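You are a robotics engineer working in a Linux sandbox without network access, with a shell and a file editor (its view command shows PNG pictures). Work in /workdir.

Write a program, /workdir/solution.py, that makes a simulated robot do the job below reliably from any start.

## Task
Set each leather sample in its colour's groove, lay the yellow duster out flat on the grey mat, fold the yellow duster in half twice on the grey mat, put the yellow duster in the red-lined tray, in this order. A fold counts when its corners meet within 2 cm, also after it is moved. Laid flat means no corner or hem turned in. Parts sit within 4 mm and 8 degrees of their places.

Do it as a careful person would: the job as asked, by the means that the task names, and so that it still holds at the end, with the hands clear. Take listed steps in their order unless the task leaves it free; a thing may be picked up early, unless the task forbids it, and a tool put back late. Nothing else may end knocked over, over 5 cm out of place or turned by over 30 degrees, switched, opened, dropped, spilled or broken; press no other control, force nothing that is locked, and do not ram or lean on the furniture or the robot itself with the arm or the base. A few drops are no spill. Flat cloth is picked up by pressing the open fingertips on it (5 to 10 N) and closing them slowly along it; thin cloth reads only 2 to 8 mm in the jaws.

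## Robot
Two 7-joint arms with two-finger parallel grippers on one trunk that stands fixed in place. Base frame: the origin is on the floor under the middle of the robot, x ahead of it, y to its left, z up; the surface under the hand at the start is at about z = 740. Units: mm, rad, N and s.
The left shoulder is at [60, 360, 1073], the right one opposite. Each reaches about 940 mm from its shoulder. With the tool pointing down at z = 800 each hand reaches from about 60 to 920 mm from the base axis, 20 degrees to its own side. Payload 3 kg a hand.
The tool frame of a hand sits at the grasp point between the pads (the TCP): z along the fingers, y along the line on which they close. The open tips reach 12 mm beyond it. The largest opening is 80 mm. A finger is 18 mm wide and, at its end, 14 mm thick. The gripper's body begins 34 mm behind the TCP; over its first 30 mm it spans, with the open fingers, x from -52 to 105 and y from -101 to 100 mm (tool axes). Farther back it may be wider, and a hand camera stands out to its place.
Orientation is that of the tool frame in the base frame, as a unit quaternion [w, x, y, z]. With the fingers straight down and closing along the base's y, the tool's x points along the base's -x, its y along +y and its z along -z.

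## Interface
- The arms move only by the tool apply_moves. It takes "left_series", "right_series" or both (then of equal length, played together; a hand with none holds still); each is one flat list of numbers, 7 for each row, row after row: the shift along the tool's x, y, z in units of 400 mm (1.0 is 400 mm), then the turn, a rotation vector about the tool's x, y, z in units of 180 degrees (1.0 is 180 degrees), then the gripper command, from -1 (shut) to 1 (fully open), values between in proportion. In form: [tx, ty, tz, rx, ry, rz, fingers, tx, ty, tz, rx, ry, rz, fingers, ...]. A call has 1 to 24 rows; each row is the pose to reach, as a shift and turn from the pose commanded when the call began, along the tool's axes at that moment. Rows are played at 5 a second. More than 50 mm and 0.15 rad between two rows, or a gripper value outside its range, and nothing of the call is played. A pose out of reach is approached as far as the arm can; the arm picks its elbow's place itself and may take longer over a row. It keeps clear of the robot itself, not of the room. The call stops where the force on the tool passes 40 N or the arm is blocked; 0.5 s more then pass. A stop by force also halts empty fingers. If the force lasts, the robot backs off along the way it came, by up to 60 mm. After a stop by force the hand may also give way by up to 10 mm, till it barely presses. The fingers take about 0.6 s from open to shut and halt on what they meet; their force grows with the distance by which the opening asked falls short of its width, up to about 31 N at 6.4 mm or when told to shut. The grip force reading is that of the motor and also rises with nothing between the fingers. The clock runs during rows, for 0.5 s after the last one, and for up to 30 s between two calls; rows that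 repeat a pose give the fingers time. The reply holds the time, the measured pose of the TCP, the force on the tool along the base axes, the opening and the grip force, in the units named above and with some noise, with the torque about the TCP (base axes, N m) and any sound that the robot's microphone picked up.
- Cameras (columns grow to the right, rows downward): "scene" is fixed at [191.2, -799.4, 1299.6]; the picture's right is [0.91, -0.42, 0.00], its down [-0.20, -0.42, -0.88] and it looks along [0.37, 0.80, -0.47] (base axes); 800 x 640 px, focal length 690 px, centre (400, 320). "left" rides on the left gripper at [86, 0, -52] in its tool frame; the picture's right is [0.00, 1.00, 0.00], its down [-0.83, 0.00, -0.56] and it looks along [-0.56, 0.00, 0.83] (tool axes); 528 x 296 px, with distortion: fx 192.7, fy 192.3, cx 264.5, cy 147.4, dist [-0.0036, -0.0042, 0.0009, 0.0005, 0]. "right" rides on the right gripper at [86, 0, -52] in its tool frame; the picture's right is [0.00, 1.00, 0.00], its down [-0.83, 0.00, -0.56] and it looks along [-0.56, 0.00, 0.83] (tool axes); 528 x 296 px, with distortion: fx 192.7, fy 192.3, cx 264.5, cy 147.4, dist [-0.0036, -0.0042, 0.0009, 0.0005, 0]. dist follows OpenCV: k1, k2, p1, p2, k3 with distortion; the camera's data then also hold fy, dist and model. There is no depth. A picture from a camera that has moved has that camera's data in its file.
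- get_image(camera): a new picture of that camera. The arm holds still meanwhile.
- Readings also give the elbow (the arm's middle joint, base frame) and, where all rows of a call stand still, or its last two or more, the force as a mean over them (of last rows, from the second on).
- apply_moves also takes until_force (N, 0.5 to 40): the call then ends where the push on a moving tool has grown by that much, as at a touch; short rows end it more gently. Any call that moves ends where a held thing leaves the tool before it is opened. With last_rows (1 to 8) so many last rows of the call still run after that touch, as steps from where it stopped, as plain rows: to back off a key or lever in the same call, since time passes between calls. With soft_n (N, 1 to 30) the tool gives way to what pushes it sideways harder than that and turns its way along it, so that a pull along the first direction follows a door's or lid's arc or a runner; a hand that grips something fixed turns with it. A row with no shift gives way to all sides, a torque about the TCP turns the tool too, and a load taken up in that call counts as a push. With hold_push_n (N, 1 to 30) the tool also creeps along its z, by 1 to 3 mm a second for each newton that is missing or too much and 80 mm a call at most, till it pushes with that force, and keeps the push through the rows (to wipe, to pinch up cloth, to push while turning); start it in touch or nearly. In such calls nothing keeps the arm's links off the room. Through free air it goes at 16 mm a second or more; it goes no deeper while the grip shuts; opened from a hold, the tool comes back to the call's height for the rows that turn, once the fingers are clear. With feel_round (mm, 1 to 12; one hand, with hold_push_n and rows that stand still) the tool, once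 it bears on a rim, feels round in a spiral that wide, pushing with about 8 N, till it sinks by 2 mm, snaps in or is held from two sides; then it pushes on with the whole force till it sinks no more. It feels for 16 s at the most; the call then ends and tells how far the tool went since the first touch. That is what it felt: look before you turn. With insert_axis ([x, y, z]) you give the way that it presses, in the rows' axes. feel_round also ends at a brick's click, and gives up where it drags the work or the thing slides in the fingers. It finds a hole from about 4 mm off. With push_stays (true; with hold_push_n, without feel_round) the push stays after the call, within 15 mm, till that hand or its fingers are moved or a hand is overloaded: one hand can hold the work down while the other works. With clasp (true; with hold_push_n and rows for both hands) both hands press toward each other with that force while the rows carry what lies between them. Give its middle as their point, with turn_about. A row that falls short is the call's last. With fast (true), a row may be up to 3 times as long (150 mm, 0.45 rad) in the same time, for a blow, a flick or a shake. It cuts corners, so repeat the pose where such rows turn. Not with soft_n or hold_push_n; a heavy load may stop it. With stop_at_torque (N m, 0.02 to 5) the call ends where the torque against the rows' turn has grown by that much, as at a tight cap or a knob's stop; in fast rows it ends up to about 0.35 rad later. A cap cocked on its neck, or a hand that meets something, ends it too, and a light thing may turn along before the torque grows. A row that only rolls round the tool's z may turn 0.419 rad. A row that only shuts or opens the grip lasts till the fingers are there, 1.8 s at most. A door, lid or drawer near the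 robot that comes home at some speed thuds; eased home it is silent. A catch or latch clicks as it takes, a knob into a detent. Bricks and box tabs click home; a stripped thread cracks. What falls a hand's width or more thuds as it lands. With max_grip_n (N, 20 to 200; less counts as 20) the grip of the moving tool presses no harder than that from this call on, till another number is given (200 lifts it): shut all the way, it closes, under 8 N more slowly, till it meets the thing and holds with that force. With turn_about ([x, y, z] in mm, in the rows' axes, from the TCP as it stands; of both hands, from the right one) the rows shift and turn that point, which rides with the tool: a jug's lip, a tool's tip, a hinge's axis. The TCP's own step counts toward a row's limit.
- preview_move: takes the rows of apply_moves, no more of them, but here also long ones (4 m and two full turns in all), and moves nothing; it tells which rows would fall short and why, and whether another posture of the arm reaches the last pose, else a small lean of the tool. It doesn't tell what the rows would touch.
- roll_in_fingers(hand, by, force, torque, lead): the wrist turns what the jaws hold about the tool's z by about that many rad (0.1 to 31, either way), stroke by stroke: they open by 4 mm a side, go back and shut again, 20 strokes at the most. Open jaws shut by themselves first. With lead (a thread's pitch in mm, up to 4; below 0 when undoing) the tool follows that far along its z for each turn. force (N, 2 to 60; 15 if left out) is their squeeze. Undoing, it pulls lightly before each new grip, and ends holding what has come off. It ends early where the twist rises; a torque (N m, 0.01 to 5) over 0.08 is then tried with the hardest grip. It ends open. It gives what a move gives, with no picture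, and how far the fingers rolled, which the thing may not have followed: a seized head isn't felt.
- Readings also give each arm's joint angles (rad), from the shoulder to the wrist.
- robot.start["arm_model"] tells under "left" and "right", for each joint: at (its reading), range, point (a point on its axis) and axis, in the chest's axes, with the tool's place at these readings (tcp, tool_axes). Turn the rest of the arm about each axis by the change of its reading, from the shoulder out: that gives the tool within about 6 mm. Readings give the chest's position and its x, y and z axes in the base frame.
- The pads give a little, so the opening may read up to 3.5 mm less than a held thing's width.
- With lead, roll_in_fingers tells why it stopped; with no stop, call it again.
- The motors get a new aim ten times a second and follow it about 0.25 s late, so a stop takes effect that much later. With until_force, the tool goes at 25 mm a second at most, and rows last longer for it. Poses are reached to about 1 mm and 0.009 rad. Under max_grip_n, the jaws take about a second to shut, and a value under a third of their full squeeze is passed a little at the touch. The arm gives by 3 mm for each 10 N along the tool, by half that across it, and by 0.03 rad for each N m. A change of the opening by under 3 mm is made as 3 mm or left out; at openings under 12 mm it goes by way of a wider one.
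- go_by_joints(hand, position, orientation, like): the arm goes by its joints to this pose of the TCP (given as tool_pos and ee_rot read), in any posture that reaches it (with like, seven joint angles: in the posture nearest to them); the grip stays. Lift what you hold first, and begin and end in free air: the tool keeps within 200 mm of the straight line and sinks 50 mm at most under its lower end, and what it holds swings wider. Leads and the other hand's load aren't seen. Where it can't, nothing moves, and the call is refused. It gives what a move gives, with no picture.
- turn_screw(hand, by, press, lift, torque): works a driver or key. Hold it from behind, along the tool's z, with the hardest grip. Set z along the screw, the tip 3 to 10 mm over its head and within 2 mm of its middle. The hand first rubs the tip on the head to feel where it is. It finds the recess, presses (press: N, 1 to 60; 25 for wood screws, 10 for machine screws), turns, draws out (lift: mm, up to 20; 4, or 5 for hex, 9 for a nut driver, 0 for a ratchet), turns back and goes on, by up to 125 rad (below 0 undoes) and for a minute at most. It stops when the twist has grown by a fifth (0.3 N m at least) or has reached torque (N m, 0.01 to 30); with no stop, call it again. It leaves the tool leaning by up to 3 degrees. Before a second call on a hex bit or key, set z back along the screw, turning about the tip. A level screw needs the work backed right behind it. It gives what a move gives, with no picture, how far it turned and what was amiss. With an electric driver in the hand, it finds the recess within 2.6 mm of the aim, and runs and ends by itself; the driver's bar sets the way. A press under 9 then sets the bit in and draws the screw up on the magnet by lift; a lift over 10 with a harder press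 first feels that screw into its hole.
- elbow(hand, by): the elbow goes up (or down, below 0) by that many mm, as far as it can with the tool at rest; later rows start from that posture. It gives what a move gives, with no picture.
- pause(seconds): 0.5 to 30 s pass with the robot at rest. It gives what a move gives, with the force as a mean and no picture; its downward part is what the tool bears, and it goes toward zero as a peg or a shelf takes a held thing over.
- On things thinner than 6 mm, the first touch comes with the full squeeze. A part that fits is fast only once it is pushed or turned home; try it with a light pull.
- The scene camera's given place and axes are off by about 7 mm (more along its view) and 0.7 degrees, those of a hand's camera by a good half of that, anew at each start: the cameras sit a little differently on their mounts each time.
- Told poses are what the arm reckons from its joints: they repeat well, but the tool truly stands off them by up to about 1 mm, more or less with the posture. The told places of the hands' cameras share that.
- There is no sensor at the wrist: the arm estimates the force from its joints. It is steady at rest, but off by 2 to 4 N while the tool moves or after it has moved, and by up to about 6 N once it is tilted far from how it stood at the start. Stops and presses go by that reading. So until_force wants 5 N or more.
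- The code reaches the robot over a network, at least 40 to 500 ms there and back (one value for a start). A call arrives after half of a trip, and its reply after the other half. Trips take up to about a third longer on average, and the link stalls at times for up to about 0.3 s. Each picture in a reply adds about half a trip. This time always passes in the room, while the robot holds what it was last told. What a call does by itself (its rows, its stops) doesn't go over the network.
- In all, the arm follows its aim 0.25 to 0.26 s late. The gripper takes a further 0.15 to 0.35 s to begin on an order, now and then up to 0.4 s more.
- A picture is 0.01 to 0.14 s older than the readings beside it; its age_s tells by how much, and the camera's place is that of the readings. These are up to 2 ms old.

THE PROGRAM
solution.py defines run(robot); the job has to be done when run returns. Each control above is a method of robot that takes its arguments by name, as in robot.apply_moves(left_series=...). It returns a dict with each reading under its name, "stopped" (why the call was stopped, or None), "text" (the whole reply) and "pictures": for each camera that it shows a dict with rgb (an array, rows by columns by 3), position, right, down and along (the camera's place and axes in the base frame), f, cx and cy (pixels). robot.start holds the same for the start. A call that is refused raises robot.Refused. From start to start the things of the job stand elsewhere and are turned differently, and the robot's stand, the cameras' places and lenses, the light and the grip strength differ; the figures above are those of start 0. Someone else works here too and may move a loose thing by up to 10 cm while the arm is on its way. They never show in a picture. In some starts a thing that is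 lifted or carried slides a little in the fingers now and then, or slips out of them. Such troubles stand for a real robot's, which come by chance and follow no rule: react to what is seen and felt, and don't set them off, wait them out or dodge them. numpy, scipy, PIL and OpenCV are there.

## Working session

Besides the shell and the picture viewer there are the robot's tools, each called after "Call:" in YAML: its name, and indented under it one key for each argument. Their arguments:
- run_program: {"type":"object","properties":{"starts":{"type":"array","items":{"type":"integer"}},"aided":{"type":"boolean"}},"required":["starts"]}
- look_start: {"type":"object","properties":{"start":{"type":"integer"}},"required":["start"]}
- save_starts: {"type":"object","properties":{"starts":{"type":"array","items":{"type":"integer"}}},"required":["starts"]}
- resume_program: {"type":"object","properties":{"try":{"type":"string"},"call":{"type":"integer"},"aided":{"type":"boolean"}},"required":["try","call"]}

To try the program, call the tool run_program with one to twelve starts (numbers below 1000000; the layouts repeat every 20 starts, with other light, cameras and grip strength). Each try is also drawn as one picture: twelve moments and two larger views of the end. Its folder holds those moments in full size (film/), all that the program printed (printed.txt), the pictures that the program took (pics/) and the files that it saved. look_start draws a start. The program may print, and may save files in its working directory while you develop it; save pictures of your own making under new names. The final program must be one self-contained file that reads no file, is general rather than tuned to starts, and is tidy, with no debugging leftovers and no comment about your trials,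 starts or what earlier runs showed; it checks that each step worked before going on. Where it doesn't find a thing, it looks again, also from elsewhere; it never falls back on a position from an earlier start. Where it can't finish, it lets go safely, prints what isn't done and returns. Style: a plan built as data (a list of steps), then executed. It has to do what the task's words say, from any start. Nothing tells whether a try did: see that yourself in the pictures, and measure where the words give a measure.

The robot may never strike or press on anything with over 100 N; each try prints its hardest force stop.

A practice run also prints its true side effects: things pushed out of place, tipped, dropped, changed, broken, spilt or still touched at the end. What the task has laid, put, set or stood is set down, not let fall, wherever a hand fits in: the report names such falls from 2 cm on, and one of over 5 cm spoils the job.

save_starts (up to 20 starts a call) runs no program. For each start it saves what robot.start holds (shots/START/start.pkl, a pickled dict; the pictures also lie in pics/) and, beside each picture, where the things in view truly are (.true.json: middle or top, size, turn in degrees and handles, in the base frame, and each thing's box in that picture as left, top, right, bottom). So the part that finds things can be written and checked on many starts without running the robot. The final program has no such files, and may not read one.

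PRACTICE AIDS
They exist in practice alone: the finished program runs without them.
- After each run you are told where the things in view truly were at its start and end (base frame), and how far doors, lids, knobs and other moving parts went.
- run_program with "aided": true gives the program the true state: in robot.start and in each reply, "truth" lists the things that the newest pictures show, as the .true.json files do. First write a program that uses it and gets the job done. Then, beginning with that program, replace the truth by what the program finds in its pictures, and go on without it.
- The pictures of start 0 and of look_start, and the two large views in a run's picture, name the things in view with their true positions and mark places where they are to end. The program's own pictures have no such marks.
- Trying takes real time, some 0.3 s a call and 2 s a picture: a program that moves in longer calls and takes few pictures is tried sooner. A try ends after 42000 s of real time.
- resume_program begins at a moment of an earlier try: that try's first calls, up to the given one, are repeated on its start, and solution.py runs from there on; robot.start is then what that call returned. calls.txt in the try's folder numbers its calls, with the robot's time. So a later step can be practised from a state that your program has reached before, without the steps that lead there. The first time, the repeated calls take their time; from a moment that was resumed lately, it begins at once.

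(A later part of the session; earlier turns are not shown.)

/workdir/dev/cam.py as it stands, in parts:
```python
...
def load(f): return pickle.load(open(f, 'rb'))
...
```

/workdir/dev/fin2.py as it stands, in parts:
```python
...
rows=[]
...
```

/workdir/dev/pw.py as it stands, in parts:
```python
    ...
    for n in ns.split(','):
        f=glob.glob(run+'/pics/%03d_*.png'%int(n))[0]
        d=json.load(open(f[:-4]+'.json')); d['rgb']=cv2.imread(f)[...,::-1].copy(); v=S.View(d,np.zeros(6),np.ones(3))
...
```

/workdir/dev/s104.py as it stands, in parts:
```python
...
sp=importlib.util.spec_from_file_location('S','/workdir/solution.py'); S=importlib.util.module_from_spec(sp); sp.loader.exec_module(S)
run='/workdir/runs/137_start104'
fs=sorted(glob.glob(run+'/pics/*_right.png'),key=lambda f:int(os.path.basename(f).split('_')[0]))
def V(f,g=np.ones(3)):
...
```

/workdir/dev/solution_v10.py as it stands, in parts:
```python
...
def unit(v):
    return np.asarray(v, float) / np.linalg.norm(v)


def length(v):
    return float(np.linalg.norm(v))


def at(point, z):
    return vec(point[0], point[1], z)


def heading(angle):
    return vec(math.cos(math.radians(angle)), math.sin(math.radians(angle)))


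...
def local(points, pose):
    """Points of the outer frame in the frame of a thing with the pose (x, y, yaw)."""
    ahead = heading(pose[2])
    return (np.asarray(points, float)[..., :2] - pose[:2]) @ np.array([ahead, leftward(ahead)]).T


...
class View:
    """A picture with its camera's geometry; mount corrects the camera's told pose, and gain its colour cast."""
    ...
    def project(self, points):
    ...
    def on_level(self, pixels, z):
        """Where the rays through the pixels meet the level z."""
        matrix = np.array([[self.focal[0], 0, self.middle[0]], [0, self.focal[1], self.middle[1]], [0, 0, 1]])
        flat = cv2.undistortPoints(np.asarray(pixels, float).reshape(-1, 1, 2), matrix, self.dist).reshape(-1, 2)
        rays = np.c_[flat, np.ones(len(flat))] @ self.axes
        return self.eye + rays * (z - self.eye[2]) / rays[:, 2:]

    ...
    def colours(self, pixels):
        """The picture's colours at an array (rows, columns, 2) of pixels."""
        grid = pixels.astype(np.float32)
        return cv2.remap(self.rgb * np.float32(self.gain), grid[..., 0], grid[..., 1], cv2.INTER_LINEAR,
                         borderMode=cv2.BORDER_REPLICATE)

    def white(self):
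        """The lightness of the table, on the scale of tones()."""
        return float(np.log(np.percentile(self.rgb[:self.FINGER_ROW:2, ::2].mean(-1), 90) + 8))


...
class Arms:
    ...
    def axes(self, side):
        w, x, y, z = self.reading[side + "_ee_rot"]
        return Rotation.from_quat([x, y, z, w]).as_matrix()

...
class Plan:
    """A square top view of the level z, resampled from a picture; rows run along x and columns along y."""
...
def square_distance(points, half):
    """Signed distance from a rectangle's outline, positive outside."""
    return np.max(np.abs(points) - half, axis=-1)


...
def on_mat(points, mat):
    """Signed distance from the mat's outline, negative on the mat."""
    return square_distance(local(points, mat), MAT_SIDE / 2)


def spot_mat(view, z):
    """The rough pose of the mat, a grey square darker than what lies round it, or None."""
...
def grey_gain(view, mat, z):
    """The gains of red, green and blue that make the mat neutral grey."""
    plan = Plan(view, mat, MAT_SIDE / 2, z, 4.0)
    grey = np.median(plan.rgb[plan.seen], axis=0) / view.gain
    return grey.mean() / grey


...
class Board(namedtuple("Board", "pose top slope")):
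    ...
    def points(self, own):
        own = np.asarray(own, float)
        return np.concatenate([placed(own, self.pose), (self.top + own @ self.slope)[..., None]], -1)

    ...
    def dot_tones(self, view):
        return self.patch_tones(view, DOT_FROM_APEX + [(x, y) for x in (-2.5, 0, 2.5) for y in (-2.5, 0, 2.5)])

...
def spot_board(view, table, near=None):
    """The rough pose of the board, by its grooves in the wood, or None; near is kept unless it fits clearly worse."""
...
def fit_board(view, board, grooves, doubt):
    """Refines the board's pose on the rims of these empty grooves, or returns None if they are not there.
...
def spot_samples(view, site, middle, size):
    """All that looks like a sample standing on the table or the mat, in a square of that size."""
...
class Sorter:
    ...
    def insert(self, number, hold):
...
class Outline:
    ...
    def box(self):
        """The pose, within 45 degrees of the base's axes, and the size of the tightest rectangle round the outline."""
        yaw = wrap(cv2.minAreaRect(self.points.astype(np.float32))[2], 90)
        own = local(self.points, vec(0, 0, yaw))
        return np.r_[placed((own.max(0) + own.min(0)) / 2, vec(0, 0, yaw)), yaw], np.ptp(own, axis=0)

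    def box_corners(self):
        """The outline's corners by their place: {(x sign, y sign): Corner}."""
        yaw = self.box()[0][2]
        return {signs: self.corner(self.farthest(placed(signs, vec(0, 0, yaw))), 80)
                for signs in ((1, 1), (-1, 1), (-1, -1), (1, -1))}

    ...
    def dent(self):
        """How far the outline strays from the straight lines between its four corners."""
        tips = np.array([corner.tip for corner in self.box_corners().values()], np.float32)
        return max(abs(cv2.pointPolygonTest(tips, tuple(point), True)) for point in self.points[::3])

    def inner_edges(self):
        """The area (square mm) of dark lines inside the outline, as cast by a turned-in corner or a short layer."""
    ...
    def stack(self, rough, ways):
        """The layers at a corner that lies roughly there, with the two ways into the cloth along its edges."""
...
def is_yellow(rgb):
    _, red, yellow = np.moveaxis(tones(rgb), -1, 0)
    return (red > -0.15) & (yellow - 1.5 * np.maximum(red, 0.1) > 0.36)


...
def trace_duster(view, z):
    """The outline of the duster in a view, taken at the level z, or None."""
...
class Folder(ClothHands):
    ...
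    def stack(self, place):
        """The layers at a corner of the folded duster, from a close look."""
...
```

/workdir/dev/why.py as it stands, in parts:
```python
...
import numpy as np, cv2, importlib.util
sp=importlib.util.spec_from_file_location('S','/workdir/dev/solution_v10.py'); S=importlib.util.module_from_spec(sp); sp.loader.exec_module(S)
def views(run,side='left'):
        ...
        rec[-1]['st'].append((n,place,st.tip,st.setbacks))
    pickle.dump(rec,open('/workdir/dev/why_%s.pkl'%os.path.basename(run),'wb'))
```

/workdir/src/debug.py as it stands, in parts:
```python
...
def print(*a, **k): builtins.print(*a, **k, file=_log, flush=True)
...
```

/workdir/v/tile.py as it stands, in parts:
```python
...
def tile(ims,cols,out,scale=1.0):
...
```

View /workdir/v/t.png

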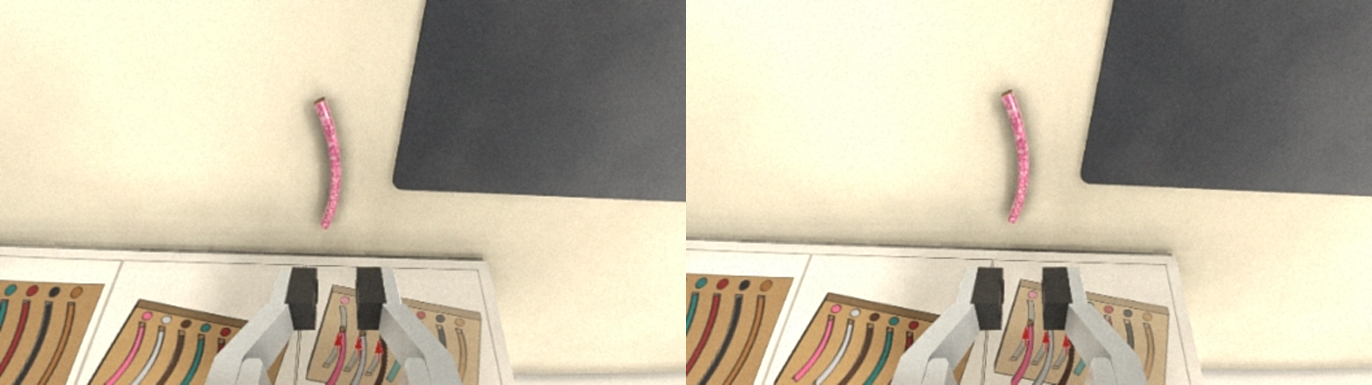

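```bash
cd /workdir && cat > dev/dots.py <<'E'
import sys,glob,json,os,pickle
import numpy as np, cv2, importlib.util, types
np.set_printoptions(precision=2,suppress=True,linewidth=200)
sp=importlib.util.spec_from_file_location('S','/workdir/dev/solution_v10.py'); S=importlib.util.module_from_spec(sp); sp.loader.exec_module(S)
def V(f,g=np.ones(3)):
    d=json.load(open(f[:-4]+'.json')); d['rgb']=cv2.imread(f)[...,::-1].copy(); return S.View(d,np.zeros(6),g)
for run in sorted(sum([glob.glob('/workdir/runs/'+a) for a in sys.argv[1:]],[])):
  try:
    fs=sorted(glob.glob(run+'/pics/*_right.png'),key=lambda f:int(os.path.basename(f).split('_')[0]))[:90]
    mat=S.spot_mat(V(fs[1]),742); g=S.grey_gain(V(fs[1]),mat,742)
    site=types.SimpleNamespace(table=740.,mat=mat,board=None); dots=None; tones=[]
    for f in fs[6:]:
        v=V(f,g)
        if dots is None:
            if 940<v.eye[2]<1000:
                b=S.spot_board(v,740); b=b and S.fit_board(v,b,list(range(7)),10)
                if b:
                    dots=b.dot_tones(v); site.board=b.pose
                    px=v.project(b.points([S.DOT_FROM_APEX+[(x+X,y) for x in (-2.5,0,2.5) for y in (-2.5,0,2.5)] for X in S.GROOVE_APEXES]))
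                    raw=v.colours(px).mean(1)/g; w=v.white()
            continue
        if 874<v.eye[2]<880:
            tcp=v.eye[:2]+86.5*S.unit(v.axes[2][:2])
            c=[s for s in S.spot_samples(v,site,tcp,170) if s.quality>0.85 and S.square_distance(S.local(s.pose,site.board),S.BOARD_HALF_SIZE)>3]
            tones+=[(s.tone,s.quality,S.on_mat(s.pose,mat)) for s in c]
    pickle.dump((dots,raw,w,g,tones),open('/workdir/dev/dots_%s.pkl'%os.path.basename(run),'wb'))
  except Exception as e: print(run,repr(e))
E
time (python3 dev/dots.py '137_*' '127_start6[0-4]' & python3 dev/dots.py '133_*' '127_start6[5-9]'; wait)
python3 - <<'E'
import pickle,glob,numpy as np
np.set_printoptions(precision=2,suppress=True,linewidth=200)
for f in sorted(glob.glob('/workdir/dev/dots_*.pkl')):
    dots,raw,w,g,tones=pickle.load(open(f,'rb'))
    gaps=np.array([np.linalg.norm((t[0]-dots)*(.5,1,1),axis=1) for t in tones]); s=np.sort(gaps,1)
    i=np.argmax(s[:,0]); j=np.argmin(s[:,1]-s[:,0])
    pk=[t[0] for t,gp in zip(tones,gaps) if gp.argmin()==6]
    print(f[-10:-4],'pink raw',raw[6].round(),dots[6],np.mean(pk,0) if pk else None,'n',len(tones),'worst %.2f #%d'%(s[i,0],gaps[i].argmin()),'margin %.2f'%(s[j,1]-s[j,0]),np.argsort(gaps[j])[:2])
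E
```

```text
tart60 pink raw [193. 114. 140.] [-0.28  0.54  0.12] [-0.36  0.46  0.12] n 11 worst 0.27 #3 margin 0.23 [0 4]
tart61 pink raw [166.  92. 109.] [-0.34  0.56  0.12] [-0.19  0.39  0.08] n 15 worst 0.34 #2 margin 0.18 [0 4]
tart62 pink raw [246. 143. 176.] [-0.19  0.51  0.1 ] [-0.3   0.47  0.12] n 10 worst 0.19 #1 margin 0.19 [0 4]
tart63 pink raw [221. 127. 147.] [-0.27  0.54  0.11] [-0.36  0.46  0.14] n 12 worst 0.14 #5 margin 0.16 [0 4]
tart64 pink raw [230. 149. 181.] [-0.07  0.46  0.09] [-0.42  0.48  0.15] n 12 worst 0.48 #3 margin 0.12 [6 4]
tart65 pink raw [169.  98. 116.] [-0.35  0.53  0.14] [-0.14  0.36  0.09] n 13 worst 0.45 #3 margin 0.01 [4 1]
tart66 pink raw [246. 151. 184.] [-0.24  0.48  0.07] [-0.28  0.46  0.12] n 14 worst 0.20 #3 margin 0.26 [4 0]
tart67 pink raw [225. 136. 154.] [-0.15  0.47  0.1 ] [-0.3   0.39  0.1 ] n 20 worst 0.29 #3 margin 0.04 [4 1]
tart68 pink raw [210. 121. 154.] [-0.27  0.56  0.11] [-0.35  0.48  0.12] n 10 worst 0.16 #2 margin 0.18 [0 4]
tart69 pink raw [203. 113. 139.] [-0.24  0.54  0.11] [-0.15  0.42  0.09] n 10 worst 0.21 #1 margin 0.21 [0 4]
tart86 pink raw [216. 123. 151.] [-0.28  0.53  0.11] None n 11 worst 0.23 #3 margin 0.25 [4 0]
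tart87 pink raw [211. 117. 142.] [-0.17  0.53  0.1 ] [-0.36  0.46  0.12] n 13 worst 0.23 #3 margin 0.19 [0 4]
tart90 pink raw [246. 151. 195.] [-0.22  0.52  0.12] [-0.17  0.42  0.12] n 11 worst 0.20 #3 margin 0.12 [6 5]
tart91 pink raw [250. 169. 203.] [-0.12  0.4   0.04] [-0.28  0.46  0.12] n 12 worst 0.24 #3 margin 0.23 [5 6]
tart92 pink raw [221. 132. 167.] [-0.28  0.54  0.13] [-0.39  0.45  0.12] n 11 worst 0.19 #4 margin 0.14 [4 1]
tart93 pink raw [191. 110. 133.] [-0.4   0.55  0.12] [-0.29  0.48  0.12] n 14 worst 0.20 #4 margin 0.15 [4 1]
tart94 pink raw [211. 137. 173.] [-0.14  0.5   0.11] [-0.01  0.38  0.1 ] n 13 worst 0.21 #2 margin 0.18 [4 0]
tart95 pink raw [251. 169. 214.] [-0.05  0.42  0.07] None n 7 worst 0.24 #3 margin 0.19 [4 0]
tart96 pink raw [239. 154. 187.] [-0.09  0.48  0.1 ] [-0.32  0.46  0.13] n 11 worst 0.19 #5 margin 0.25 [0 4]
tart97 pink raw [226. 129. 155.] [-0.21  0.53  0.11] [-0.16  0.43  0.1 ] n 16 worst 0.18 #2 margin 0.14 [4 1]
tart98 pink raw [244. 147. 185.] [-0.16  0.52  0.11] [-0.18  0.39  0.1 ] n 10 worst 0.26 #3 margin 0.09 [0 4]
tart99 pink raw [187. 111. 138.] [-0.24  0.55  0.11] [-0.14  0.42  0.11] n 13 worst 0.21 #0 margin 0.08 [0 4]
art100 pink raw [183. 112. 139.] [-0.31  0.55  0.12] [-0.19  0.44  0.1 ] n 13 worst 0.23 #0 margin 0.01 [0 4]
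art101 pink raw [186. 104. 133.] [-0.33  0.57  0.12] [-0.23  0.42  0.1 ] n 12 worst 0.19 #1 margin 0.25 [6 5]
art102 pink raw [217. 133. 177.] [-0.16  0.54  0.11] [-0.29  0.49  0.13] n 11 worst 0.20 #1 margin 0.21 [0 4]
art103 pink raw [184. 110. 142.] [-0.25  0.53  0.13] [-0.35  0.47  0.16] n 13 worst 0.15 #0 margin 0.13 [0 4]
art104 pink raw [250. 193. 230.] [-0.11  0.25 -0.03] [-0.36  0.46  0.12] n 14 worst 0.55 #3 margin 0.07 [4 6]
art105 pink raw [221. 126. 164.] [-0.32  0.55  0.13] [-0.08  0.39  0.1 ] n 11 worst 0.36 #3 margin 0.15 [4 1]
art106 pink raw [223. 133. 165.] [-0.23  0.51  0.11] [-0.28  0.45  0.12] n 13 worst 0.29 #3 margin 0.23 [4 0]
art107 pink raw [236. 145. 184.] [-0.2   0.52  0.1 ] [-0.41  0.43  0.11] n 10 worst 0.21 #3 margin 0.23 [0 4]
art108 pink raw [185. 114. 144.] [-0.21  0.54  0.12] [-0.32  0.49  0.12] n 9 worst 0.15 #2 margin 0.17 [0 4]
art109 pink raw [248. 153. 186.] [-0.21  0.5   0.1 ] [-0.12  0.39  0.09] n 13 worst 0.17 #3 margin 0.22 [0 4]
art110 pink raw [219. 134. 160.] [-0.2   0.52  0.11] [-0.15  0.4   0.1 ] n 11 worst 0.23 #6 margin 0.07 [6 5]
art111 pink raw [215. 132. 169.] [-0.15  0.51  0.1 ] [-0.22  0.44  0.12] n 11 worst 0.21 #3 margin 0.13 [6 5]
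real	2m0.952s
user	3m46.258s
sys	0m1.594s
```

```bash
cd /workdir && tail -12 src/debug.py | cut -c1-250; grep -h "max" runs/129*/log.txt | head -12 | cut -c1-330; for r in 111 112 116 119 128 129; do echo $r $(cat runs/$r*/log.txt | grep -o "max" | wc -l) $(ls runs/$r*/ | grep -c "_stack"); done; ls runs/1[0-3]*/ | grep -c "_stack"
```

```text
    site.stand_back(); site.arms.go('left', vantage(vec(540, 100, 740), 470, 0, grip=44)); v = site.arms.look('left')
    m = T('grey mat'); site.mat = vec(*m['top'][:2], wrap(m['yaw'], 90)); site.contact = {'left': 754.1, 'right': 754.1}
    site.arms.gain['left'] = grey_gain(v, site.mat, 742)
    B = T('grooved'); site.board = vec(*B['centre'][:2], B['yaw']); t = T('red-lined'); site.tray = vec(*t['centre'][:2], wrap(t['yaw'], 90))
    return site, fo
def scene(a, tag):
    r = a.robot.get_image(camera='scene'); _note(r); cv2.imwrite('sc_%s.png' % tag, np.asarray(r['pictures']['scene']['rgb'])[..., ::-1])
    c = np.array(T('yellow')['own_corners']); s = [x for x in SIDES if a.grip[x] < 8]
def closeups(f, tip, inward):
    f.site.stand_back(['right'])
    f.site.travel('left', vantage(at(tip + 15 * inward, 746), 150, 0, 23, 44), 60); f.arms.look('left', 'close')
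    f.site.travel('left', vantage(at(tip + 15 * inward, 746), 150, 0, 23, 44)._replace(pos=at(tip + 5 * inward, 800), turn=(bearing(inward), 0, 0)), 60); f.arms.look('left', 'oblique')
111 129 0
112 51 67
116 53 46
119 95 64
128 0 9
129 0 0
187
```

```bash
cd /workdir && cat > dev/vd.py <<'E'
import sys,glob,json,os,pickle
import numpy as np, cv2, importlib.util
sp=importlib.util.spec_from_file_location('S','/workdir/dev/solution_v10.py'); S=importlib.util.module_from_spec(sp); sp.loader.exec_module(S)
runs=sorted({os.path.dirname(f) for f in glob.glob('/workdir/runs/1[0-3]*/*_stack.pkl')})[int(sys.argv[1])::2]
out=[]
for run in runs:
    o=None; rec=[]
    for f in sorted(glob.glob(run+'/*_l_*.pkl')):
        d=pickle.load(open(f,'rb')); n=int(os.path.basename(f)[:3])
        if d['position'][2]>1050 or d['position'][2]<870 or abs(d['right'][1]-1)>0.02: continue
        t=[t for t in d['truth'] or [] if t['name'].startswith('yellow')]
        if not t: continue
        v=S.View(d,d['mount'],d['gain'])
        if v.eye[2]>930:
            o=S.trace_duster(v,744)
            if o is not None and o.whole: rec.append(dict(run=os.path.basename(run),n=n,cover=o.cover,size=o.box()[1],r=o.inner_edges(),d=o.dent(),mid=o.middle,st=[],c=np.array(t[0]['own_corners']),tag=f.split('_l_')[1][:-4]))
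            else: o=None
            continue
        if o is None or not f.endswith('_stack.pkl'): continue
        c=S.trace_duster(v,747)
        mid=v.on_level([[264,110]],744)[0][:2]; bc=o.box_corners(); place=min(bc,key=lambda p:S.length(bc[p].tip-mid))
        tip,yaw=bc[place].tip,o.box()[0][2]; ways=-np.array(place)[:,None]*[S.heading(yaw),S.heading(yaw+90)]
        st=c.stack(tip,ways)
        rec[-1]['st'].append((n,place,st.tip,st.setbacks))
    out+=rec
pickle.dump(out,open('/workdir/dev/vd%s.pkl'%sys.argv[1],'wb'))
E
time (python3 dev/vd.py 0 & python3 dev/vd.py 1; wait)
cat > dev/vd_show.py <<'E'
import pickle,numpy as np
np.set_printoptions(precision=0,suppress=True,linewidth=200)
R=pickle.load(open('/workdir/dev/vd0.pkl','rb'))+pickle.load(open('/workdir/dev/vd1.pkl','rb'))
L=np.linalg.norm; rows={1:[],2:[],3:[]}; ben=None; run=None
for r in R:
    if r['run']!=run: ben=None; run=r['run']
    if not r['st']: continue
    c=r['c']; D=L(c[:,None]-c,axis=-1); H=L((c[:,None]-c)[...,:2],axis=-1)
    if r['cover']>0.4:
        ben=r['st'][0][2]; ex=r['size']-(149,298)
        m=max(L(np.maximum(np.maximum(1.3*ex,0),1.25*s[3])) for s in r['st'])
        rows[1].append((m,np.sort(D,1)[:,1].max(),np.sort(H,1)[:,1].max(),r))
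    else:
        s=r['st'][0]; ex=r['size']-149; tray=s[1]!=(-1,-1)
        ov=np.zeros(2) if tray or ben is None else ben-s[2]+2
        m=L(np.maximum(np.maximum(1.3*ex,ov),1.25*s[3])); r['ov']=ov
        rows[3 if tray else 2].append((m,D.max(),H.max(),r))
if __name__=='__main__':
  for k in rows:
    print('\n==',k,len(rows[k]))
    print(' '.join('%.0f:%.0f/%.0f'%x[:3] for x in sorted(rows[k],key=lambda x:x[0])))
E
python3 dev/vd_show.py
```

```text
== 1 61
3:5/4 3:21/11 3:6/6 3:8/8 3:14/10 3:8/6 3:5/5 4:6/1 4:10/10 4:6/6 4:20/20 5:7/6 5:9/9 5:6/6 5:9/7 5:11/7 5:11/2 5:6/5 5:23/23 5:10/10 6:25/25 6:17/16 6:7/4 6:12/5 6:10/4 7:12/8 7:8/8 7:41/41 7:8/8 7:5/5 7:11/5 7:6/5 8:9/6 8:7/7 8:9/5 8:8/8 8:10/3 8:8/8 8:7/7 9:10/10 9:8/4 9:9/9 9:8/8 9:9/9 9:7/7 10:11/11 11:14/13 12:15/3 12:16/13 13:10/10 14:21/21 14:18/14 15:28/28 16:14/5 18:34/33 22:17/17 27:35/35 29:27/27 32:29/29 34:11/6 53:18/18

== 2 49
7:16/7 9:16/12 10:16/8 10:14/14 11:16/5 12:17/14 12:11/9 12:12/8 13:16/12 13:19/13 13:18/13 14:17/14 14:19/14 14:17/9 14:15/10 14:22/19 15:17/12 15:19/15 16:21/20 16:16/16 17:16/16 17:17/12 19:22/19 20:26/23 20:17/16 20:20/13 20:19/19 20:22/19 21:23/18 21:23/18 22:23/22 23:31/31 24:21/20 24:43/41 24:31/31 24:20/20 25:26/26 26:20/19 29:22/21 32:24/22 35:26/24 41:31/23 43:29/25 48:32/28 56:29/28 79:20/13 83:26/22 84:39/32 92:50/46

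== 3 9
8:14/9 10:18/15 13:15/11 14:21/14 15:21/12 15:24/20 17:20/16 18:24/18 20:20/15
real	0m33.116s
user	0m47.929s
sys	0m7.053s
```

```bash
cd /workdir && cat > dev/cu.py <<'E'
# usage: cu.py COLS start:n,n -> close-ups of stacks in plan view
import sys,glob,json,os,pickle
import numpy as np, cv2, importlib.util
sys.path.insert(0,'/workdir/v'); from tile import tile
sp=importlib.util.spec_from_file_location('S','/workdir/dev/solution_v10.py'); S=importlib.util.module_from_spec(sp); sp.loader.exec_module(S)
ims=[]
for a in sys.argv[2:]:
    r,ns=a.split(':'); run='137_start'+r; rec=pickle.load(open('/workdir/dev/why_%s.pkl'%run,'rb'))
    for n in ns.split(','):
        x=[x for x in rec if x['n']==int(n) or int(n) in [s[0] for s in x['st']]][0]; s=x['st'][-1]
        f=glob.glob('/workdir/runs/'+run+'/pics/%03d_*.png'%s[0])[0]
        d=json.load(open(f[:-4]+'.json')); d['rgb']=cv2.imread(f)[...,::-1].copy(); v=S.View(d,np.zeros(6),np.ones(3))
        p=S.Plan(v,s[2]-30*np.array(s[1]),90,747,90/200); im=np.clip(p.rgb,0,255).astype(np.uint8)[::-1,::-1][:200,:200].copy()
        cv2.putText(im,r[-2:]+':'+n+' %g,%g'%tuple(s[3]),(2,14),0,0.5,(0,0,255),1); ims.append(im)
tile(ims,int(sys.argv[1]),'/workdir/v/t.png',1.0)
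E
python3 dev/cu.py 6 107:3462,6774,7051,7310,7575,6139 106:440,526,1775 103:1489,1574 108:774,2823,4272,2022 102:1008 110:4260,5378
```

```text
(no output)
```

View /workdir/v/t.png

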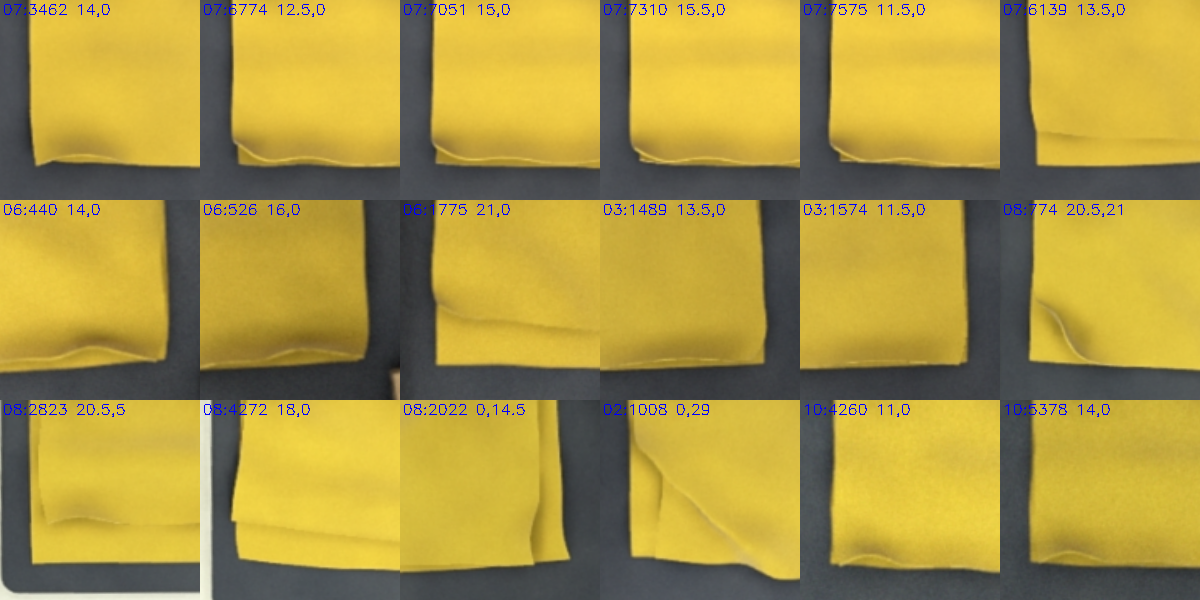

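```bash
cd /workdir && python3 dev/cu.py 6 102:775 103:882,1056,1723 105:414 107:380,1207,1448,1702,2496,3044,3801,5675,5824,6040,7894 108:948,2350,3307,3495,4110,377,3674 110:397
```

```text
(no output)
```

View /workdir/v/t.png

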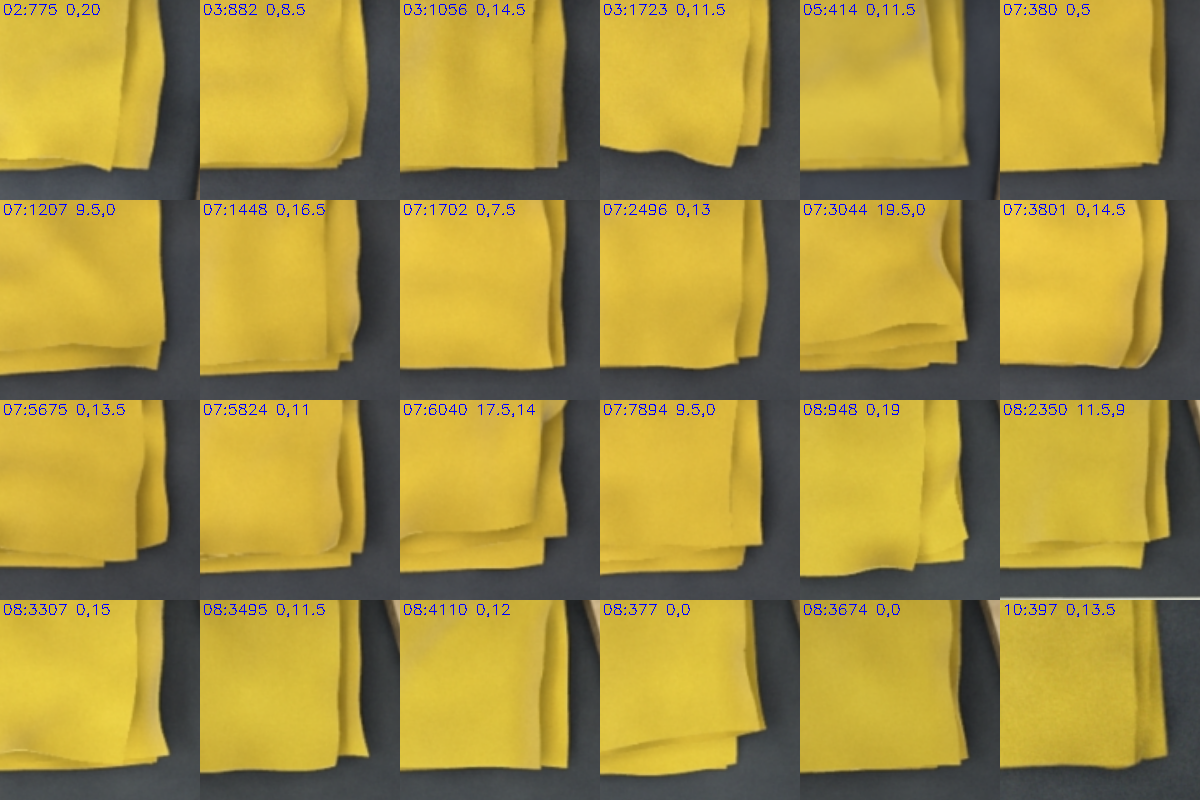

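```bash
cd /workdir && grep -v "apply_moves$\|get_image$" runs/137_start110/calls.txt | awk '{print $4,$5,$6,$7,$8,$9}' | sort | uniq -c | sort -rn | head; grep -h -A1 "its limit" runs/1[1-3]*/log.txt | cut -c1-420 | head -40
```

```text
    150 go_by_joints     
      2 pause     
>> spread: flaws {'near': 64, 'far': 82} tip #0:73 w1.9 hang 200 untwist [1.234, 0.665, -0.812, 1.309, 0.637, 1.731, 0.429] [0.415, 0.539, 0.354, 1.351, 0.087, 1.58, 0.74] None [66 0.26] A 95 [ 40. 116.] 1 252 #2:5 w2.5 span 217>217 [67 0.36] D 99 [229. 107.] 3 238 #3:3 STOP 945.3 ['go:308', 'pinch:1524', 'catch:1555', 'open_up:1727'] stopped in row 8 (left hand): the force on the tool passed its limit at 51 N (the r
FORCE [('left', array([446. , 139.9, 756.6]), array([446. , 139.4, 758.2]), array([-47.,  -7.,   0.]), 10.8, [0.4, -0.2, 1.3], [0.316, 0.44, 0.115, 2.581, -0.337, 0.014, -0.063])] stop); the commanded pose is now the measured one
Could not lay the duster out flat on the mat yet: stopped in row 8 (left hand): the force on the tool passed its limit at 51 N (the readings are from after the stop); the commanded pose is now the measured one
untwist [-0.134, 0.705, 0.707, 1.813, -0.131, 0.86, -1.777] [-1.042, -0.806, 0.878, 2.756, 0.684, 1.084, -0.707] None [68 0.37] 
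--
>> put_away: [110 0.26 158x158 r0 d5 f3,3,1,2 T2 29,-3,4 T1 7,16,-5 B1 7,6,-4 max 30] w10.5 (taken T2 31,-9,2 T1 8,9,-7 B1 9,0,-5 max 32) (down T2 35,-10,3 T1 17,-9,-9 B1 18,-17,-7 max 37) untwist [0.421, -0.311, -0.763, 2.972, -0.503, 0.45, 0.225] [-0.367, -0.487, 0.028, 2.756, 0.023, 0.871, -0.358] None [113 0.27 168x153 r97 d13 f7,1,7,3 T2 35,-10,3 T1 17,-8,-8 B1 18,-16,-6 max 37] lack -24 STOP 1919.2 ['go:308', '
FORCE [('left', array([424.4, 368.5, 918.1]), array([339.7, 295.9, 759.8]), array([-49.,  -0.,  -0.]), 0.0, [-1.2, 0.8, 1.0], [0.276, 0.281, -0.25, 2.948, -0.747, -0.112, -0.082])]  stop); the commanded pose is now the measured one
Could not put the duster in the red-lined tray yet: stopped in row 11 (left hand): the force on the tool passed its limit at 54 N (the readings are from after the stop); the commanded pose is now the measured one
untwist [-0.344, -0.297, 0.705, 2.976, 0.482, 0.435, -0.965] [-0.365, -0.487, 0.026, 2.756, 0.016, 0.869, -0.351] None [114 0.27 169x154 r47 d15 f5,1,7,4 T2 35,-14,0 T1 18,-10,-9 B1 18,-18,-7 max 38] UNDONE 1927.8
--
>> spread: flaws {'near': 98, 'far': 123} tip #0:1 w1.9 hang 350 [40 0.40] A 74 [ 47. 217.] 6 330 #1:6 w1.9 span 295>312 [41 0.40] D 112 [ 28. 154.] 6 269 #2:16 STOP 596.2 ['go:313', 'pinch:1547', 'catch:1588', 'open_up:1763'] stopped in row 8 (left hand): the force on the tool passed its limit at 50 N (the readings are from after the 
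FORCE [('left', array([470.3, 132.8, 757. ]), array([470.4, 132.5, 757.3]), array([-57.,  -7.,   0.]), 10.8, [0.3, 0.1, 0.4], [0.675, 0.473, -0.073, 2.468, 0.656, 0.122, -1.042])] stop); the commanded pose is now the measured one
Could not lay the duster out flat on the mat yet: stopped in row 8 (left hand): the force on the tool passed its limit at 50 N (the readings are from after the stop); the commanded pose is now the measured one
[42 0.42] 
--
>> spread: flaws {'near': 17, 'far': 29} STOP 734.8 ['go:313', 'pinch:1547', 'catch:1588', 'take_corner:1606'] stopped in row 2 (left hand): the force on the tool passed its limit at 48 N (the readings are from after the 
FORCE [('left', array([380.7, 230.5, 756. ]), array([382.3, 230.9, 755.7]), array([-89.,   0.,   0.]), 2.5, [-0.8, 2.9, 7.2], [0.326, 0.325, -0.021, 2.815, -0.321, -0.002, -0.932])] stop); the commanded pose is now the measured one
Could not lay the duster out flat on the mat yet: stopped in row 2 (left hand): the force on the tool passed its limit at 48 N (the readings are from after the stop); the commanded pose is now the measured one
untwist [0.054, 0.105, 0.759, 2.595, -0.164, 0.478, -0.6] [-0.375, -0.552, 0.209, 2.798, 0.141, 0.892, -0.279] None [47 0.81] 
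--
>> spread: flaws {'near': 13, 'far': 29} STOP 246.2 ['go:313', 'pinch:1547', 'catch:1588', 'take_corner:1606'] stopped in row 3 (left hand): the force on the tool passed its limit at 47 N (the readings are from after the 
FORCE [('left', array([352.5, 111.3, 755.5]), array([355.8, 110.8, 755.7]), array([-90.,   0.,  -0.]), 2.1, [0.2, -0.6, 1.0], [0.829, 0.365, -0.063, 2.697, 0.293, 0.091, -1.094])] stop); the commanded pose is now the measured one
Could not lay the duster out flat on the mat yet: stopped in row 3 (left hand): the force on the tool passed its limit at 47 N (the readings are from after the stop); the commanded pose is now the measured one
untwist [1.264, -0.223, -0.702, 2.913, -0.34, 0.419, -0.681] [-0.284, -0.522, 0.042, 2.782, 0.028, 0.883, -0.265] None [21 0.93 289x299 k7 d8 f1,1,3,7] 
>> spread: flaws {'near': 10, 'far': 29} w2.1 STOP 282.5 ['go:313', 'pinch:1547', 'catch:1588', 'take_corner:1606'] stopped in row 1 (right hand): the force on the tool passed its limit at 54 N (the readings are from after the
FORCE [('right', array([ 351.9, -137.2,  756.2]), array([ 352.9, -137.6,  755.8]), array([90.,  0., -0.]), 2.5, [-0.3, -0.1, 4.2], [0.527, 0.344, 0.035, 2.754, -0.375, 0.044, -0.635])]  stop); the commanded pose is now the measured one
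Could not lay the duster out flat on the mat yet: stopped in row 1 (right hand): the force on the tool passed its limit at 54 N (the readings are from after the stop); the commanded pose is now the measured one
[22 0.93 290x301 k12 d11 f2,1,5,9] 
--
>> spread: flaws {'near': 7, 'far': 34} w2.1 STOP 694.9 ['go:313', 'pinch:1547', 'catch:1588', 'take_corner:1606'] stopped in row 2 (right hand): the force on the tool passed its limit at 56 N (the readings are from after the
FORCE [('right', array([ 318.2, -131.1,  756.2]), array([ 318.5, -131. ,  756.1]), array([86., -0.,  0.]), 1.7, [-0.9, -0.1, 1.0], [0.752, 0.319, 0.021, 2.824, 0.208, 0.0, -0.937])]  stop); the commanded pose is now the measured one
Could not lay the duster out flat on the mat yet: stopped in row 2 (right hand): the force on the tool passed its limit at 56 N (the readings are from after the stop); the commanded pose is now the measured one
[36 0.94 295x295 k14 d8 f3,4,1,10] 
--
>> spread: flaws {'near': 8, 'far': 66} STOP 206.2 ['go:313', 'pinch:1547', 'catch:1588', 'take_corner:1606'] stopped in row 9 (left hand): the force on the tool passed its limit at 66 N (the readings are from after the 
FORCE [('left', array([378. , 225.6, 756.1]), array([389.1, 225.5, 756.4]), array([-94.,   0.,   0.]), 11.2, [-1.5, -0.9, 0.8], [0.565, 0.335, -0.051, 2.777, 0.52, 0.028, -1.644])] stop); the commanded pose is now the measured one
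Could not lay the duster out flat on the mat yet: stopped in row 9 (left hand): the force on the tool passed its limit at 66 N (the readings are from after the stop); the commanded pose is now the measured one
STOP 206.9 ['let_go:1647', 'persist:2052', 'execute:2074', 'run:2225'] stopped in row 1 (left hand): the force on the tool passed its limit at 50 N (the readings are from after the 
FORCE [('left', array([389.1, 225.5, 756.4]), array([389. , 225.5, 757.3]), array([-94.,   0.,   0.]), 11.2, [-1.1, 0.1, 0.3], [0.569, 0.332, -0.054, 2.779, 0.518, 0.031, -1.642]), ('right', array([394.2, -52. , 829.7]), array([394.2, -52. , 829.7]), array([95., -0., -0.]), 32.5, [0.8, -0.4, -0.1], [0.609, 0.22, 0.122, 2.548, -0.073, 0.374, -0.855])] stop); the commanded pose is now the measured one
While letting go: stopped in row 1 (left hand): the force on the tool passed its limit at 50 N (the readings are from after the stop); the commanded pose is now the measured one
```

```bash
cd /workdir && cat > dev/sb.py <<'E'
# collects the rectified strips of all close looks, for trying edge tests offline
import sys,glob,json,os,pickle
import numpy as np, cv2, importlib.util
sp=importlib.util.spec_from_file_location('S','/workdir/dev/solution_v10.py'); S=importlib.util.module_from_spec(sp); sp.loader.exec_module(S)
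out=[]; steps=np.arange(-6,45,0.5)
def strips(v,vo,s):
    o=S.trace_duster(vo,744); yaw=o.box()[0][2]; ways=-np.array(s[1])[:,None]*[S.heading(yaw),S.heading(yaw+90)]
    return [v.colours(v.project(S.at(s[2],747)+steps[:,None,None]*S.at(al,0)+steps[:,None]*S.at(iw,0))) for iw,al in (ways,ways[::-1])]
def U(run,n):
    f=glob.glob('/workdir/runs/'+run+'/pics/%03d_*.png'%n)[0]
    d=json.load(open(f[:-4]+'.json')); d['rgb']=cv2.imread(f)[...,::-1].copy(); return S.View(d,np.zeros(6),np.ones(3))
def A(run,n):
    d=pickle.load(open(glob.glob('/workdir/runs/'+run+'/%03d_*.pkl'%n)[0],'rb')); return S.View(d,d['mount'],d['gain'])
if sys.argv[1]=='u':
  for f in sorted(glob.glob('/workdir/dev/why_137*.pkl')):
    run=os.path.basename(f)[4:-4]
    for r in pickle.load(open(f,'rb')):
        for s in r['st'][:2 if r['cover']>0.4 else 1]: out.append((run,r,s,strips(U(run,s[0]),U(run,r['n']),s)))
else:
  for r in pickle.load(open('/workdir/dev/vd0.pkl','rb'))+pickle.load(open('/workdir/dev/vd1.pkl','rb')):
    for s in r['st']: out.append((r['run'],r,s,strips(A(r['run'],s[0]),A(r['run'],r['n']),s)))
pickle.dump(out,open('/workdir/dev/sb_%s.pkl'%sys.argv[1],'wb'))
E
time (python3 dev/sb.py u & python3 dev/sb.py a; wait)
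cat > dev/sb2.py <<'E'
import sys,pickle,numpy as np,importlib.util,cv2
from scipy import ndimage
sys.path.insert(0,'/workdir/v'); from tile import tile
sp=importlib.util.spec_from_file_location('S','/workdir/dev/solution_v10.py'); S=importlib.util.module_from_spec(sp); sp.loader.exec_module(S)
steps=np.arange(-6,45,0.5)
def sb(rgb,k):
    rise=ndimage.gaussian_filter(np.log(rgb[...,:2].mean(-1)+8),(3,2),order=(0,1))
    edges=(rise>0.009)&(rise==ndimage.maximum_filter1d(rise,9))
    if k: edges&=np.roll(rise,-5,1)<k*rise
    edges&=ndimage.distance_transform_edt(S.is_yellow(rgb))>10
    return np.median((edges*steps).max(1)[(steps>8)&(steps<34)])
ims=[]
for w in 'ua':
  for run,r,s,st in pickle.load(open('/workdir/dev/sb_%s.pkl'%w,'rb')):
    for rgb in st:
        a=[sb(rgb,k) for k in (0,0.5,0.4,0.3)]
        if a[0]>7 and (abs(a[0]-a[3])>2.5):
            im=cv2.resize(np.clip(rgb,0,255).astype(np.uint8),(120,120)); cv2.putText(im,'%.0f %.0f %.0f %.0f'%tuple(a),(14,114),0,0.42,(0,0,255),1); ims.append(im)
print(len(ims)); tile(ims[:60],10,'/workdir/v/t.png',1.0)
E
python3 dev/sb2.py
```

```text
59
real	0m31.614s
user	0m44.864s
sys	0m5.870s
```

View /workdir/v/t.png

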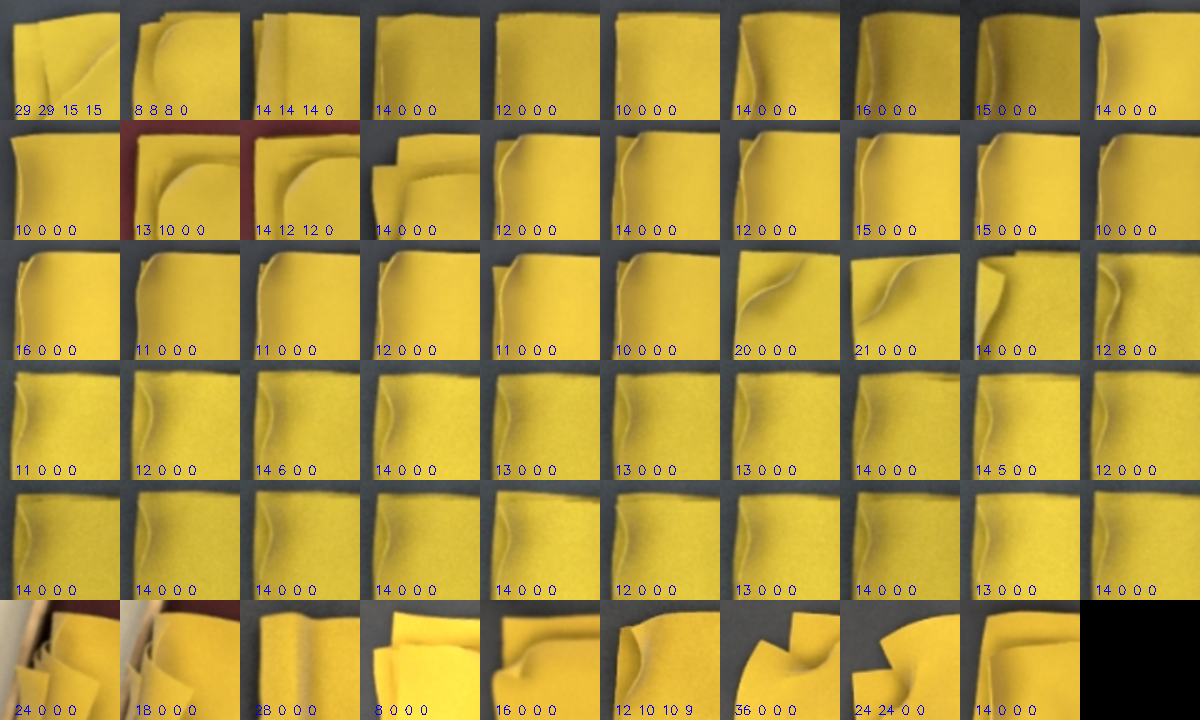

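```bash
cd /workdir && python3 - <<'E'
import sys; sys.path.insert(0,'dev')
from vd_show import *
from collections import defaultdict
g=defaultdict(list)
for m,d3,h,r in rows[1]:
    c=r['c']; H=np.sort(L((c[:,None]-c)[...,:2],axis=-1),1)
    if d3<12: g[r['run']].append(np.r_[H[:,2:].mean(),r['size']])
print(' '.join('%s %s'%(k[-2:],np.mean(v,0)) for k,v in g.items()))
for k in (2,3):
  for m,d3,h,r in sorted(rows[k],key=lambda x:x[0]):
    if m<27: print('%.0f true %.0f/%.0f'%(m,d3,h),'ex',r['size']-149,'ov',r['ov'],'set',r['st'][0][3],'d%.0f r%d'%(r['d'],r['r']),r['run'][:3])
  print()
E
```

```text
41 [294. 150. 304.] 48 [291. 150. 301.] 44 [297. 151. 304.] 52 [293. 151. 305.] 55 [295. 149. 301.] 42 [296. 150. 303.] 45 [292. 150. 305.] 50 [296. 148. 301.] 54 [296. 152. 303.] 51 [296. 149. 302.] 66 [297. 151. 303.] 46 [296. 151. 300.] 41 [295. 150. 302.] 48 [295. 150. 302.] 53 [295. 150. 301.] 40 [296. 149. 304.] 43 [296. 150. 301.] 49 [294. 153. 303.] 51 [296. 150. 303.] 57 [297. 151. 302.]
7 true 16/7 ex [3. 2.] ov [2. 6.] set [0. 0.] d2 r0 119
9 true 16/12 ex [4. 2.] ov [-0.  7.] set [0. 0.] d3 r0 116
10 true 16/8 ex [6. 4.] ov [-1.  6.] set [0. 0.] d5 r0 119
10 true 14/14 ex [3. 6.] ov [3. 9.] set [0. 8.] d4 r0 119
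11 true 16/5 ex [8. 3.] ov [ -13. -350.] set [0. 0.] d3 r0 112
12 true 17/14 ex [5. 5.] ov [7. 7.] set [0. 8.] d6 r0 112
12 true 11/9 ex [ 7. -1.] ov [4. 8.] set [0. 0.] d9 r0 119
12 true 12/8 ex [6. 3.] ov [1. 4.] set [0. 8.] d3 r0 119
13 true 16/12 ex [4. 5.] ov [4. 5.] set [ 0. 10.] d3 r0 112
13 true 19/13 ex [7. 7.] ov [7. 7.] set [0. 0.] d9 r13 112
13 true 18/13 ex [7. 4.] ov [4. 5.] set [10.  0.] d4 r0 119
14 true 17/14 ex [4. 1.] ov [2. 2.] set [6. 9.] d2 r3 119
14 true 19/14 ex [7. 5.] ov [-1. 11.] set [0. 0.] d2 r0 119
14 true 17/9 ex [7. 8.] ov [ 7. 11.] set [0. 0.] d8 r0 112
14 true 15/10 ex [9. 4.] ov [9. 8.] set [0. 0.] d6 r0 119
14 true 22/19 ex [6. 4.] ov [-1. 12.] set [6. 4.] d5 r0 119
15 true 17/12 ex [5. 6.] ov [3. 7.] set [ 0. 11.] d3 r43 112
15 true 19/15 ex [7. 5.] ov [ 1. 10.] set [9. 0.] d3 r0 116
16 true 21/20 ex [6. 4.] ov [ 6. 13.] set [0. 0.] d10 r0 119
16 true 16/16 ex [8. 2.] ov [ 7. 12.] set [0. 6.] d4 r0 116
17 true 16/16 ex [8. 4.] ov [ 2. 13.] set [0. 9.] d6 r0 119
17 true 17/12 ex [6. 3.] ov [-2. 14.] set [8. 8.] d3 r124 116
19 true 22/19 ex [5. 9.] ov [ 2. 18.] set [0. 0.] d6 r0 116
20 true 26/23 ex [10. 10.] ov [ 3. 15.] set [6. 0.] d4 r0 116
20 true 17/16 ex [5. 6.] ov [ -17. -361.] set [ 0. 15.] d4 r0 112
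20 true 20/13 ex [6. 5.] ov [ 0. 12.] set [12. 10.] d5 r0 116
20 true 19/19 ex [7. 7.] ov [1. 3.] set [ 8. 14.] d6 r0 119
20 true 22/19 ex [7. 5.] ov [ 5. 15.] set [11.  0.] d6 r111 112
21 true 23/18 ex [10.  2.] ov [-0.  8.] set [15.  0.] d4 r0 116
21 true 23/18 ex [10.  3.] ov [  21. -383.] set [0. 0.] d6 r0 112
22 true 23/22 ex [9. 7.] ov [ 0. 16.] set [12. 10.] d6 r0 116
23 true 31/31 ex [9. 5.] ov [-1. 20.] set [0. 0.] d5 r0 116
24 true 21/20 ex [11.  4.] ov [  23. -381.] set [0. 0.] d10 r0 112
24 true 43/41 ex [ 4. 13.] ov [ 2. 23.] set [0. 0.] d5 r0 119
24 true 31/31 ex [7. 4.] ov [ 5. 23.] set [0. 0.] d5 r58 119
24 true 20/20 ex [12.  5.] ov [  24. -381.] set [0. 0.] d10 r0 112
25 true 26/26 ex [7. 7.] ov [8. 6.] set [16. 12.] d4 r0 112
26 true 20/19 ex [10.  6.] ov [13. 10.] set [ 0. 18.] d7 r21 119

8 true 14/9 ex [2. 6.] ov [0. 0.] set [0. 0.] d7 r6 119
10 true 18/15 ex [5. 6.] ov [0. 0.] set [0. 0.] d7 r0 115
13 true 15/11 ex [5. 5.] ov [0. 0.] set [8. 0.] d9 r0 119
14 true 21/14 ex [ 5. 10.] ov [0. 0.] set [ 6. 10.] d6 r0 119
15 true 21/12 ex [5. 7.] ov [0. 0.] set [ 8. 10.] d6 r0 119
15 true 24/20 ex [ 2. 11.] ov [0. 0.] set [ 0. 12.] d6 r29 116
17 true 20/16 ex [ 7. 11.] ov [0. 0.] set [ 4. 11.] d5 r0 116
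18 true 24/18 ex [ 3. 14.] ov [0. 0.] set [ 0. 14.] d6 r125 119
20 true 20/15 ex [4. 6.] ov [0. 0.] set [10. 13.] d4 r0 119
```

```bash
cd /workdir && (python3 dev/cyc.py '133_*' > dev/c133.txt & python3 dev/cyc.py '137_*' > dev/c137.txt; wait); cat > dev/acc.py <<'E'
import re,numpy as np
L=np.linalg.norm
def num(s): return np.array([float(x) for x in s.split()])
for f in ('c133','c137'):
    R=[]
    for l in open('/workdir/dev/%s.txt'%f):
        p=[num(x) for x in re.findall(r'\[([^]]*)\]',l)]
        if p: R.append(p)
    sz=np.array([p[1] for p in R])+(1.3,2); st=np.array([p[2] for p in R]); ov=np.array([p[3] for p in R])+2
    print(f,len(R),'size',np.median(sz,0),'set',np.median(st,0),st.mean(0).round(1),'over',np.median(ov,0),ov.mean(0).round(1))
    for d in (2,0,-1,-2,-3,-4):
        o=ov+(0,d); s=st.copy(); low=ov[:,1]<4
        s[:,1]+=np.where(low,-d,np.maximum(2-o[:,1],0))*(st[:,1]>0)
        m=L(np.maximum(np.maximum(1.3*(sz+(0,d/2)),o),1.25*s),axis=1)
        print(' d',d,[ '%.2f'%np.mean(m<=t) for t in (14.5,15.5,16.5,17.5,19)])
    T=[p for p in R if len(p)>4]
    print(' tray', ['%.0f>%.0f'%(L(np.maximum(np.maximum(1.3*(p[1]+(1.3,2)),p[3]+2),1.25*p[2])),L(np.maximum(1.3*(p[4]+(1.3,2)),1.25*p[5]))) for p in T])
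E
python3 dev/acc.py
```

```text
c133 31 size [5.3 3. ] set [0.  6.5] [2.9 6.6] over [3. 8.] [3.  9.1]
 d 2 ['0.42', '0.52', '0.68', '0.77', '0.81']
 d 0 ['0.45', '0.58', '0.65', '0.77', '0.84']
 d -1 ['0.48', '0.61', '0.65', '0.74', '0.81']
 d -2 ['0.55', '0.61', '0.68', '0.71', '0.74']
 d -3 ['0.55', '0.61', '0.65', '0.71', '0.74']
 d -4 ['0.55', '0.58', '0.61', '0.68', '0.71']
 tray ['9>8', '9>10', '10>12', '13>13', '5>24', '14>14', '12>17', '8>10', '8>19', '15>7', '15>15', '16>32', '10>15', '10>15', '12>5']
c137 42 size [6.3 4. ] set [0.  7.5] [2.1 7.6] over [3.  9.5] [ 4.4 10.2]
 d 2 ['0.31', '0.38', '0.38', '0.52', '0.62']
 d 0 ['0.31', '0.43', '0.50', '0.60', '0.67']
 d -1 ['0.31', '0.48', '0.50', '0.60', '0.71']
 d -2 ['0.43', '0.48', '0.50', '0.57', '0.69']
 d -3 ['0.45', '0.48', '0.50', '0.60', '0.71']
 d -4 ['0.45', '0.50', '0.52', '0.60', '0.69']
 tray ['8>10', '11>11', '12>11', '12>11', '11>5', '11>11', '6>24', '11>15', '13>17', '12>12', '10>11', '10>13']
```

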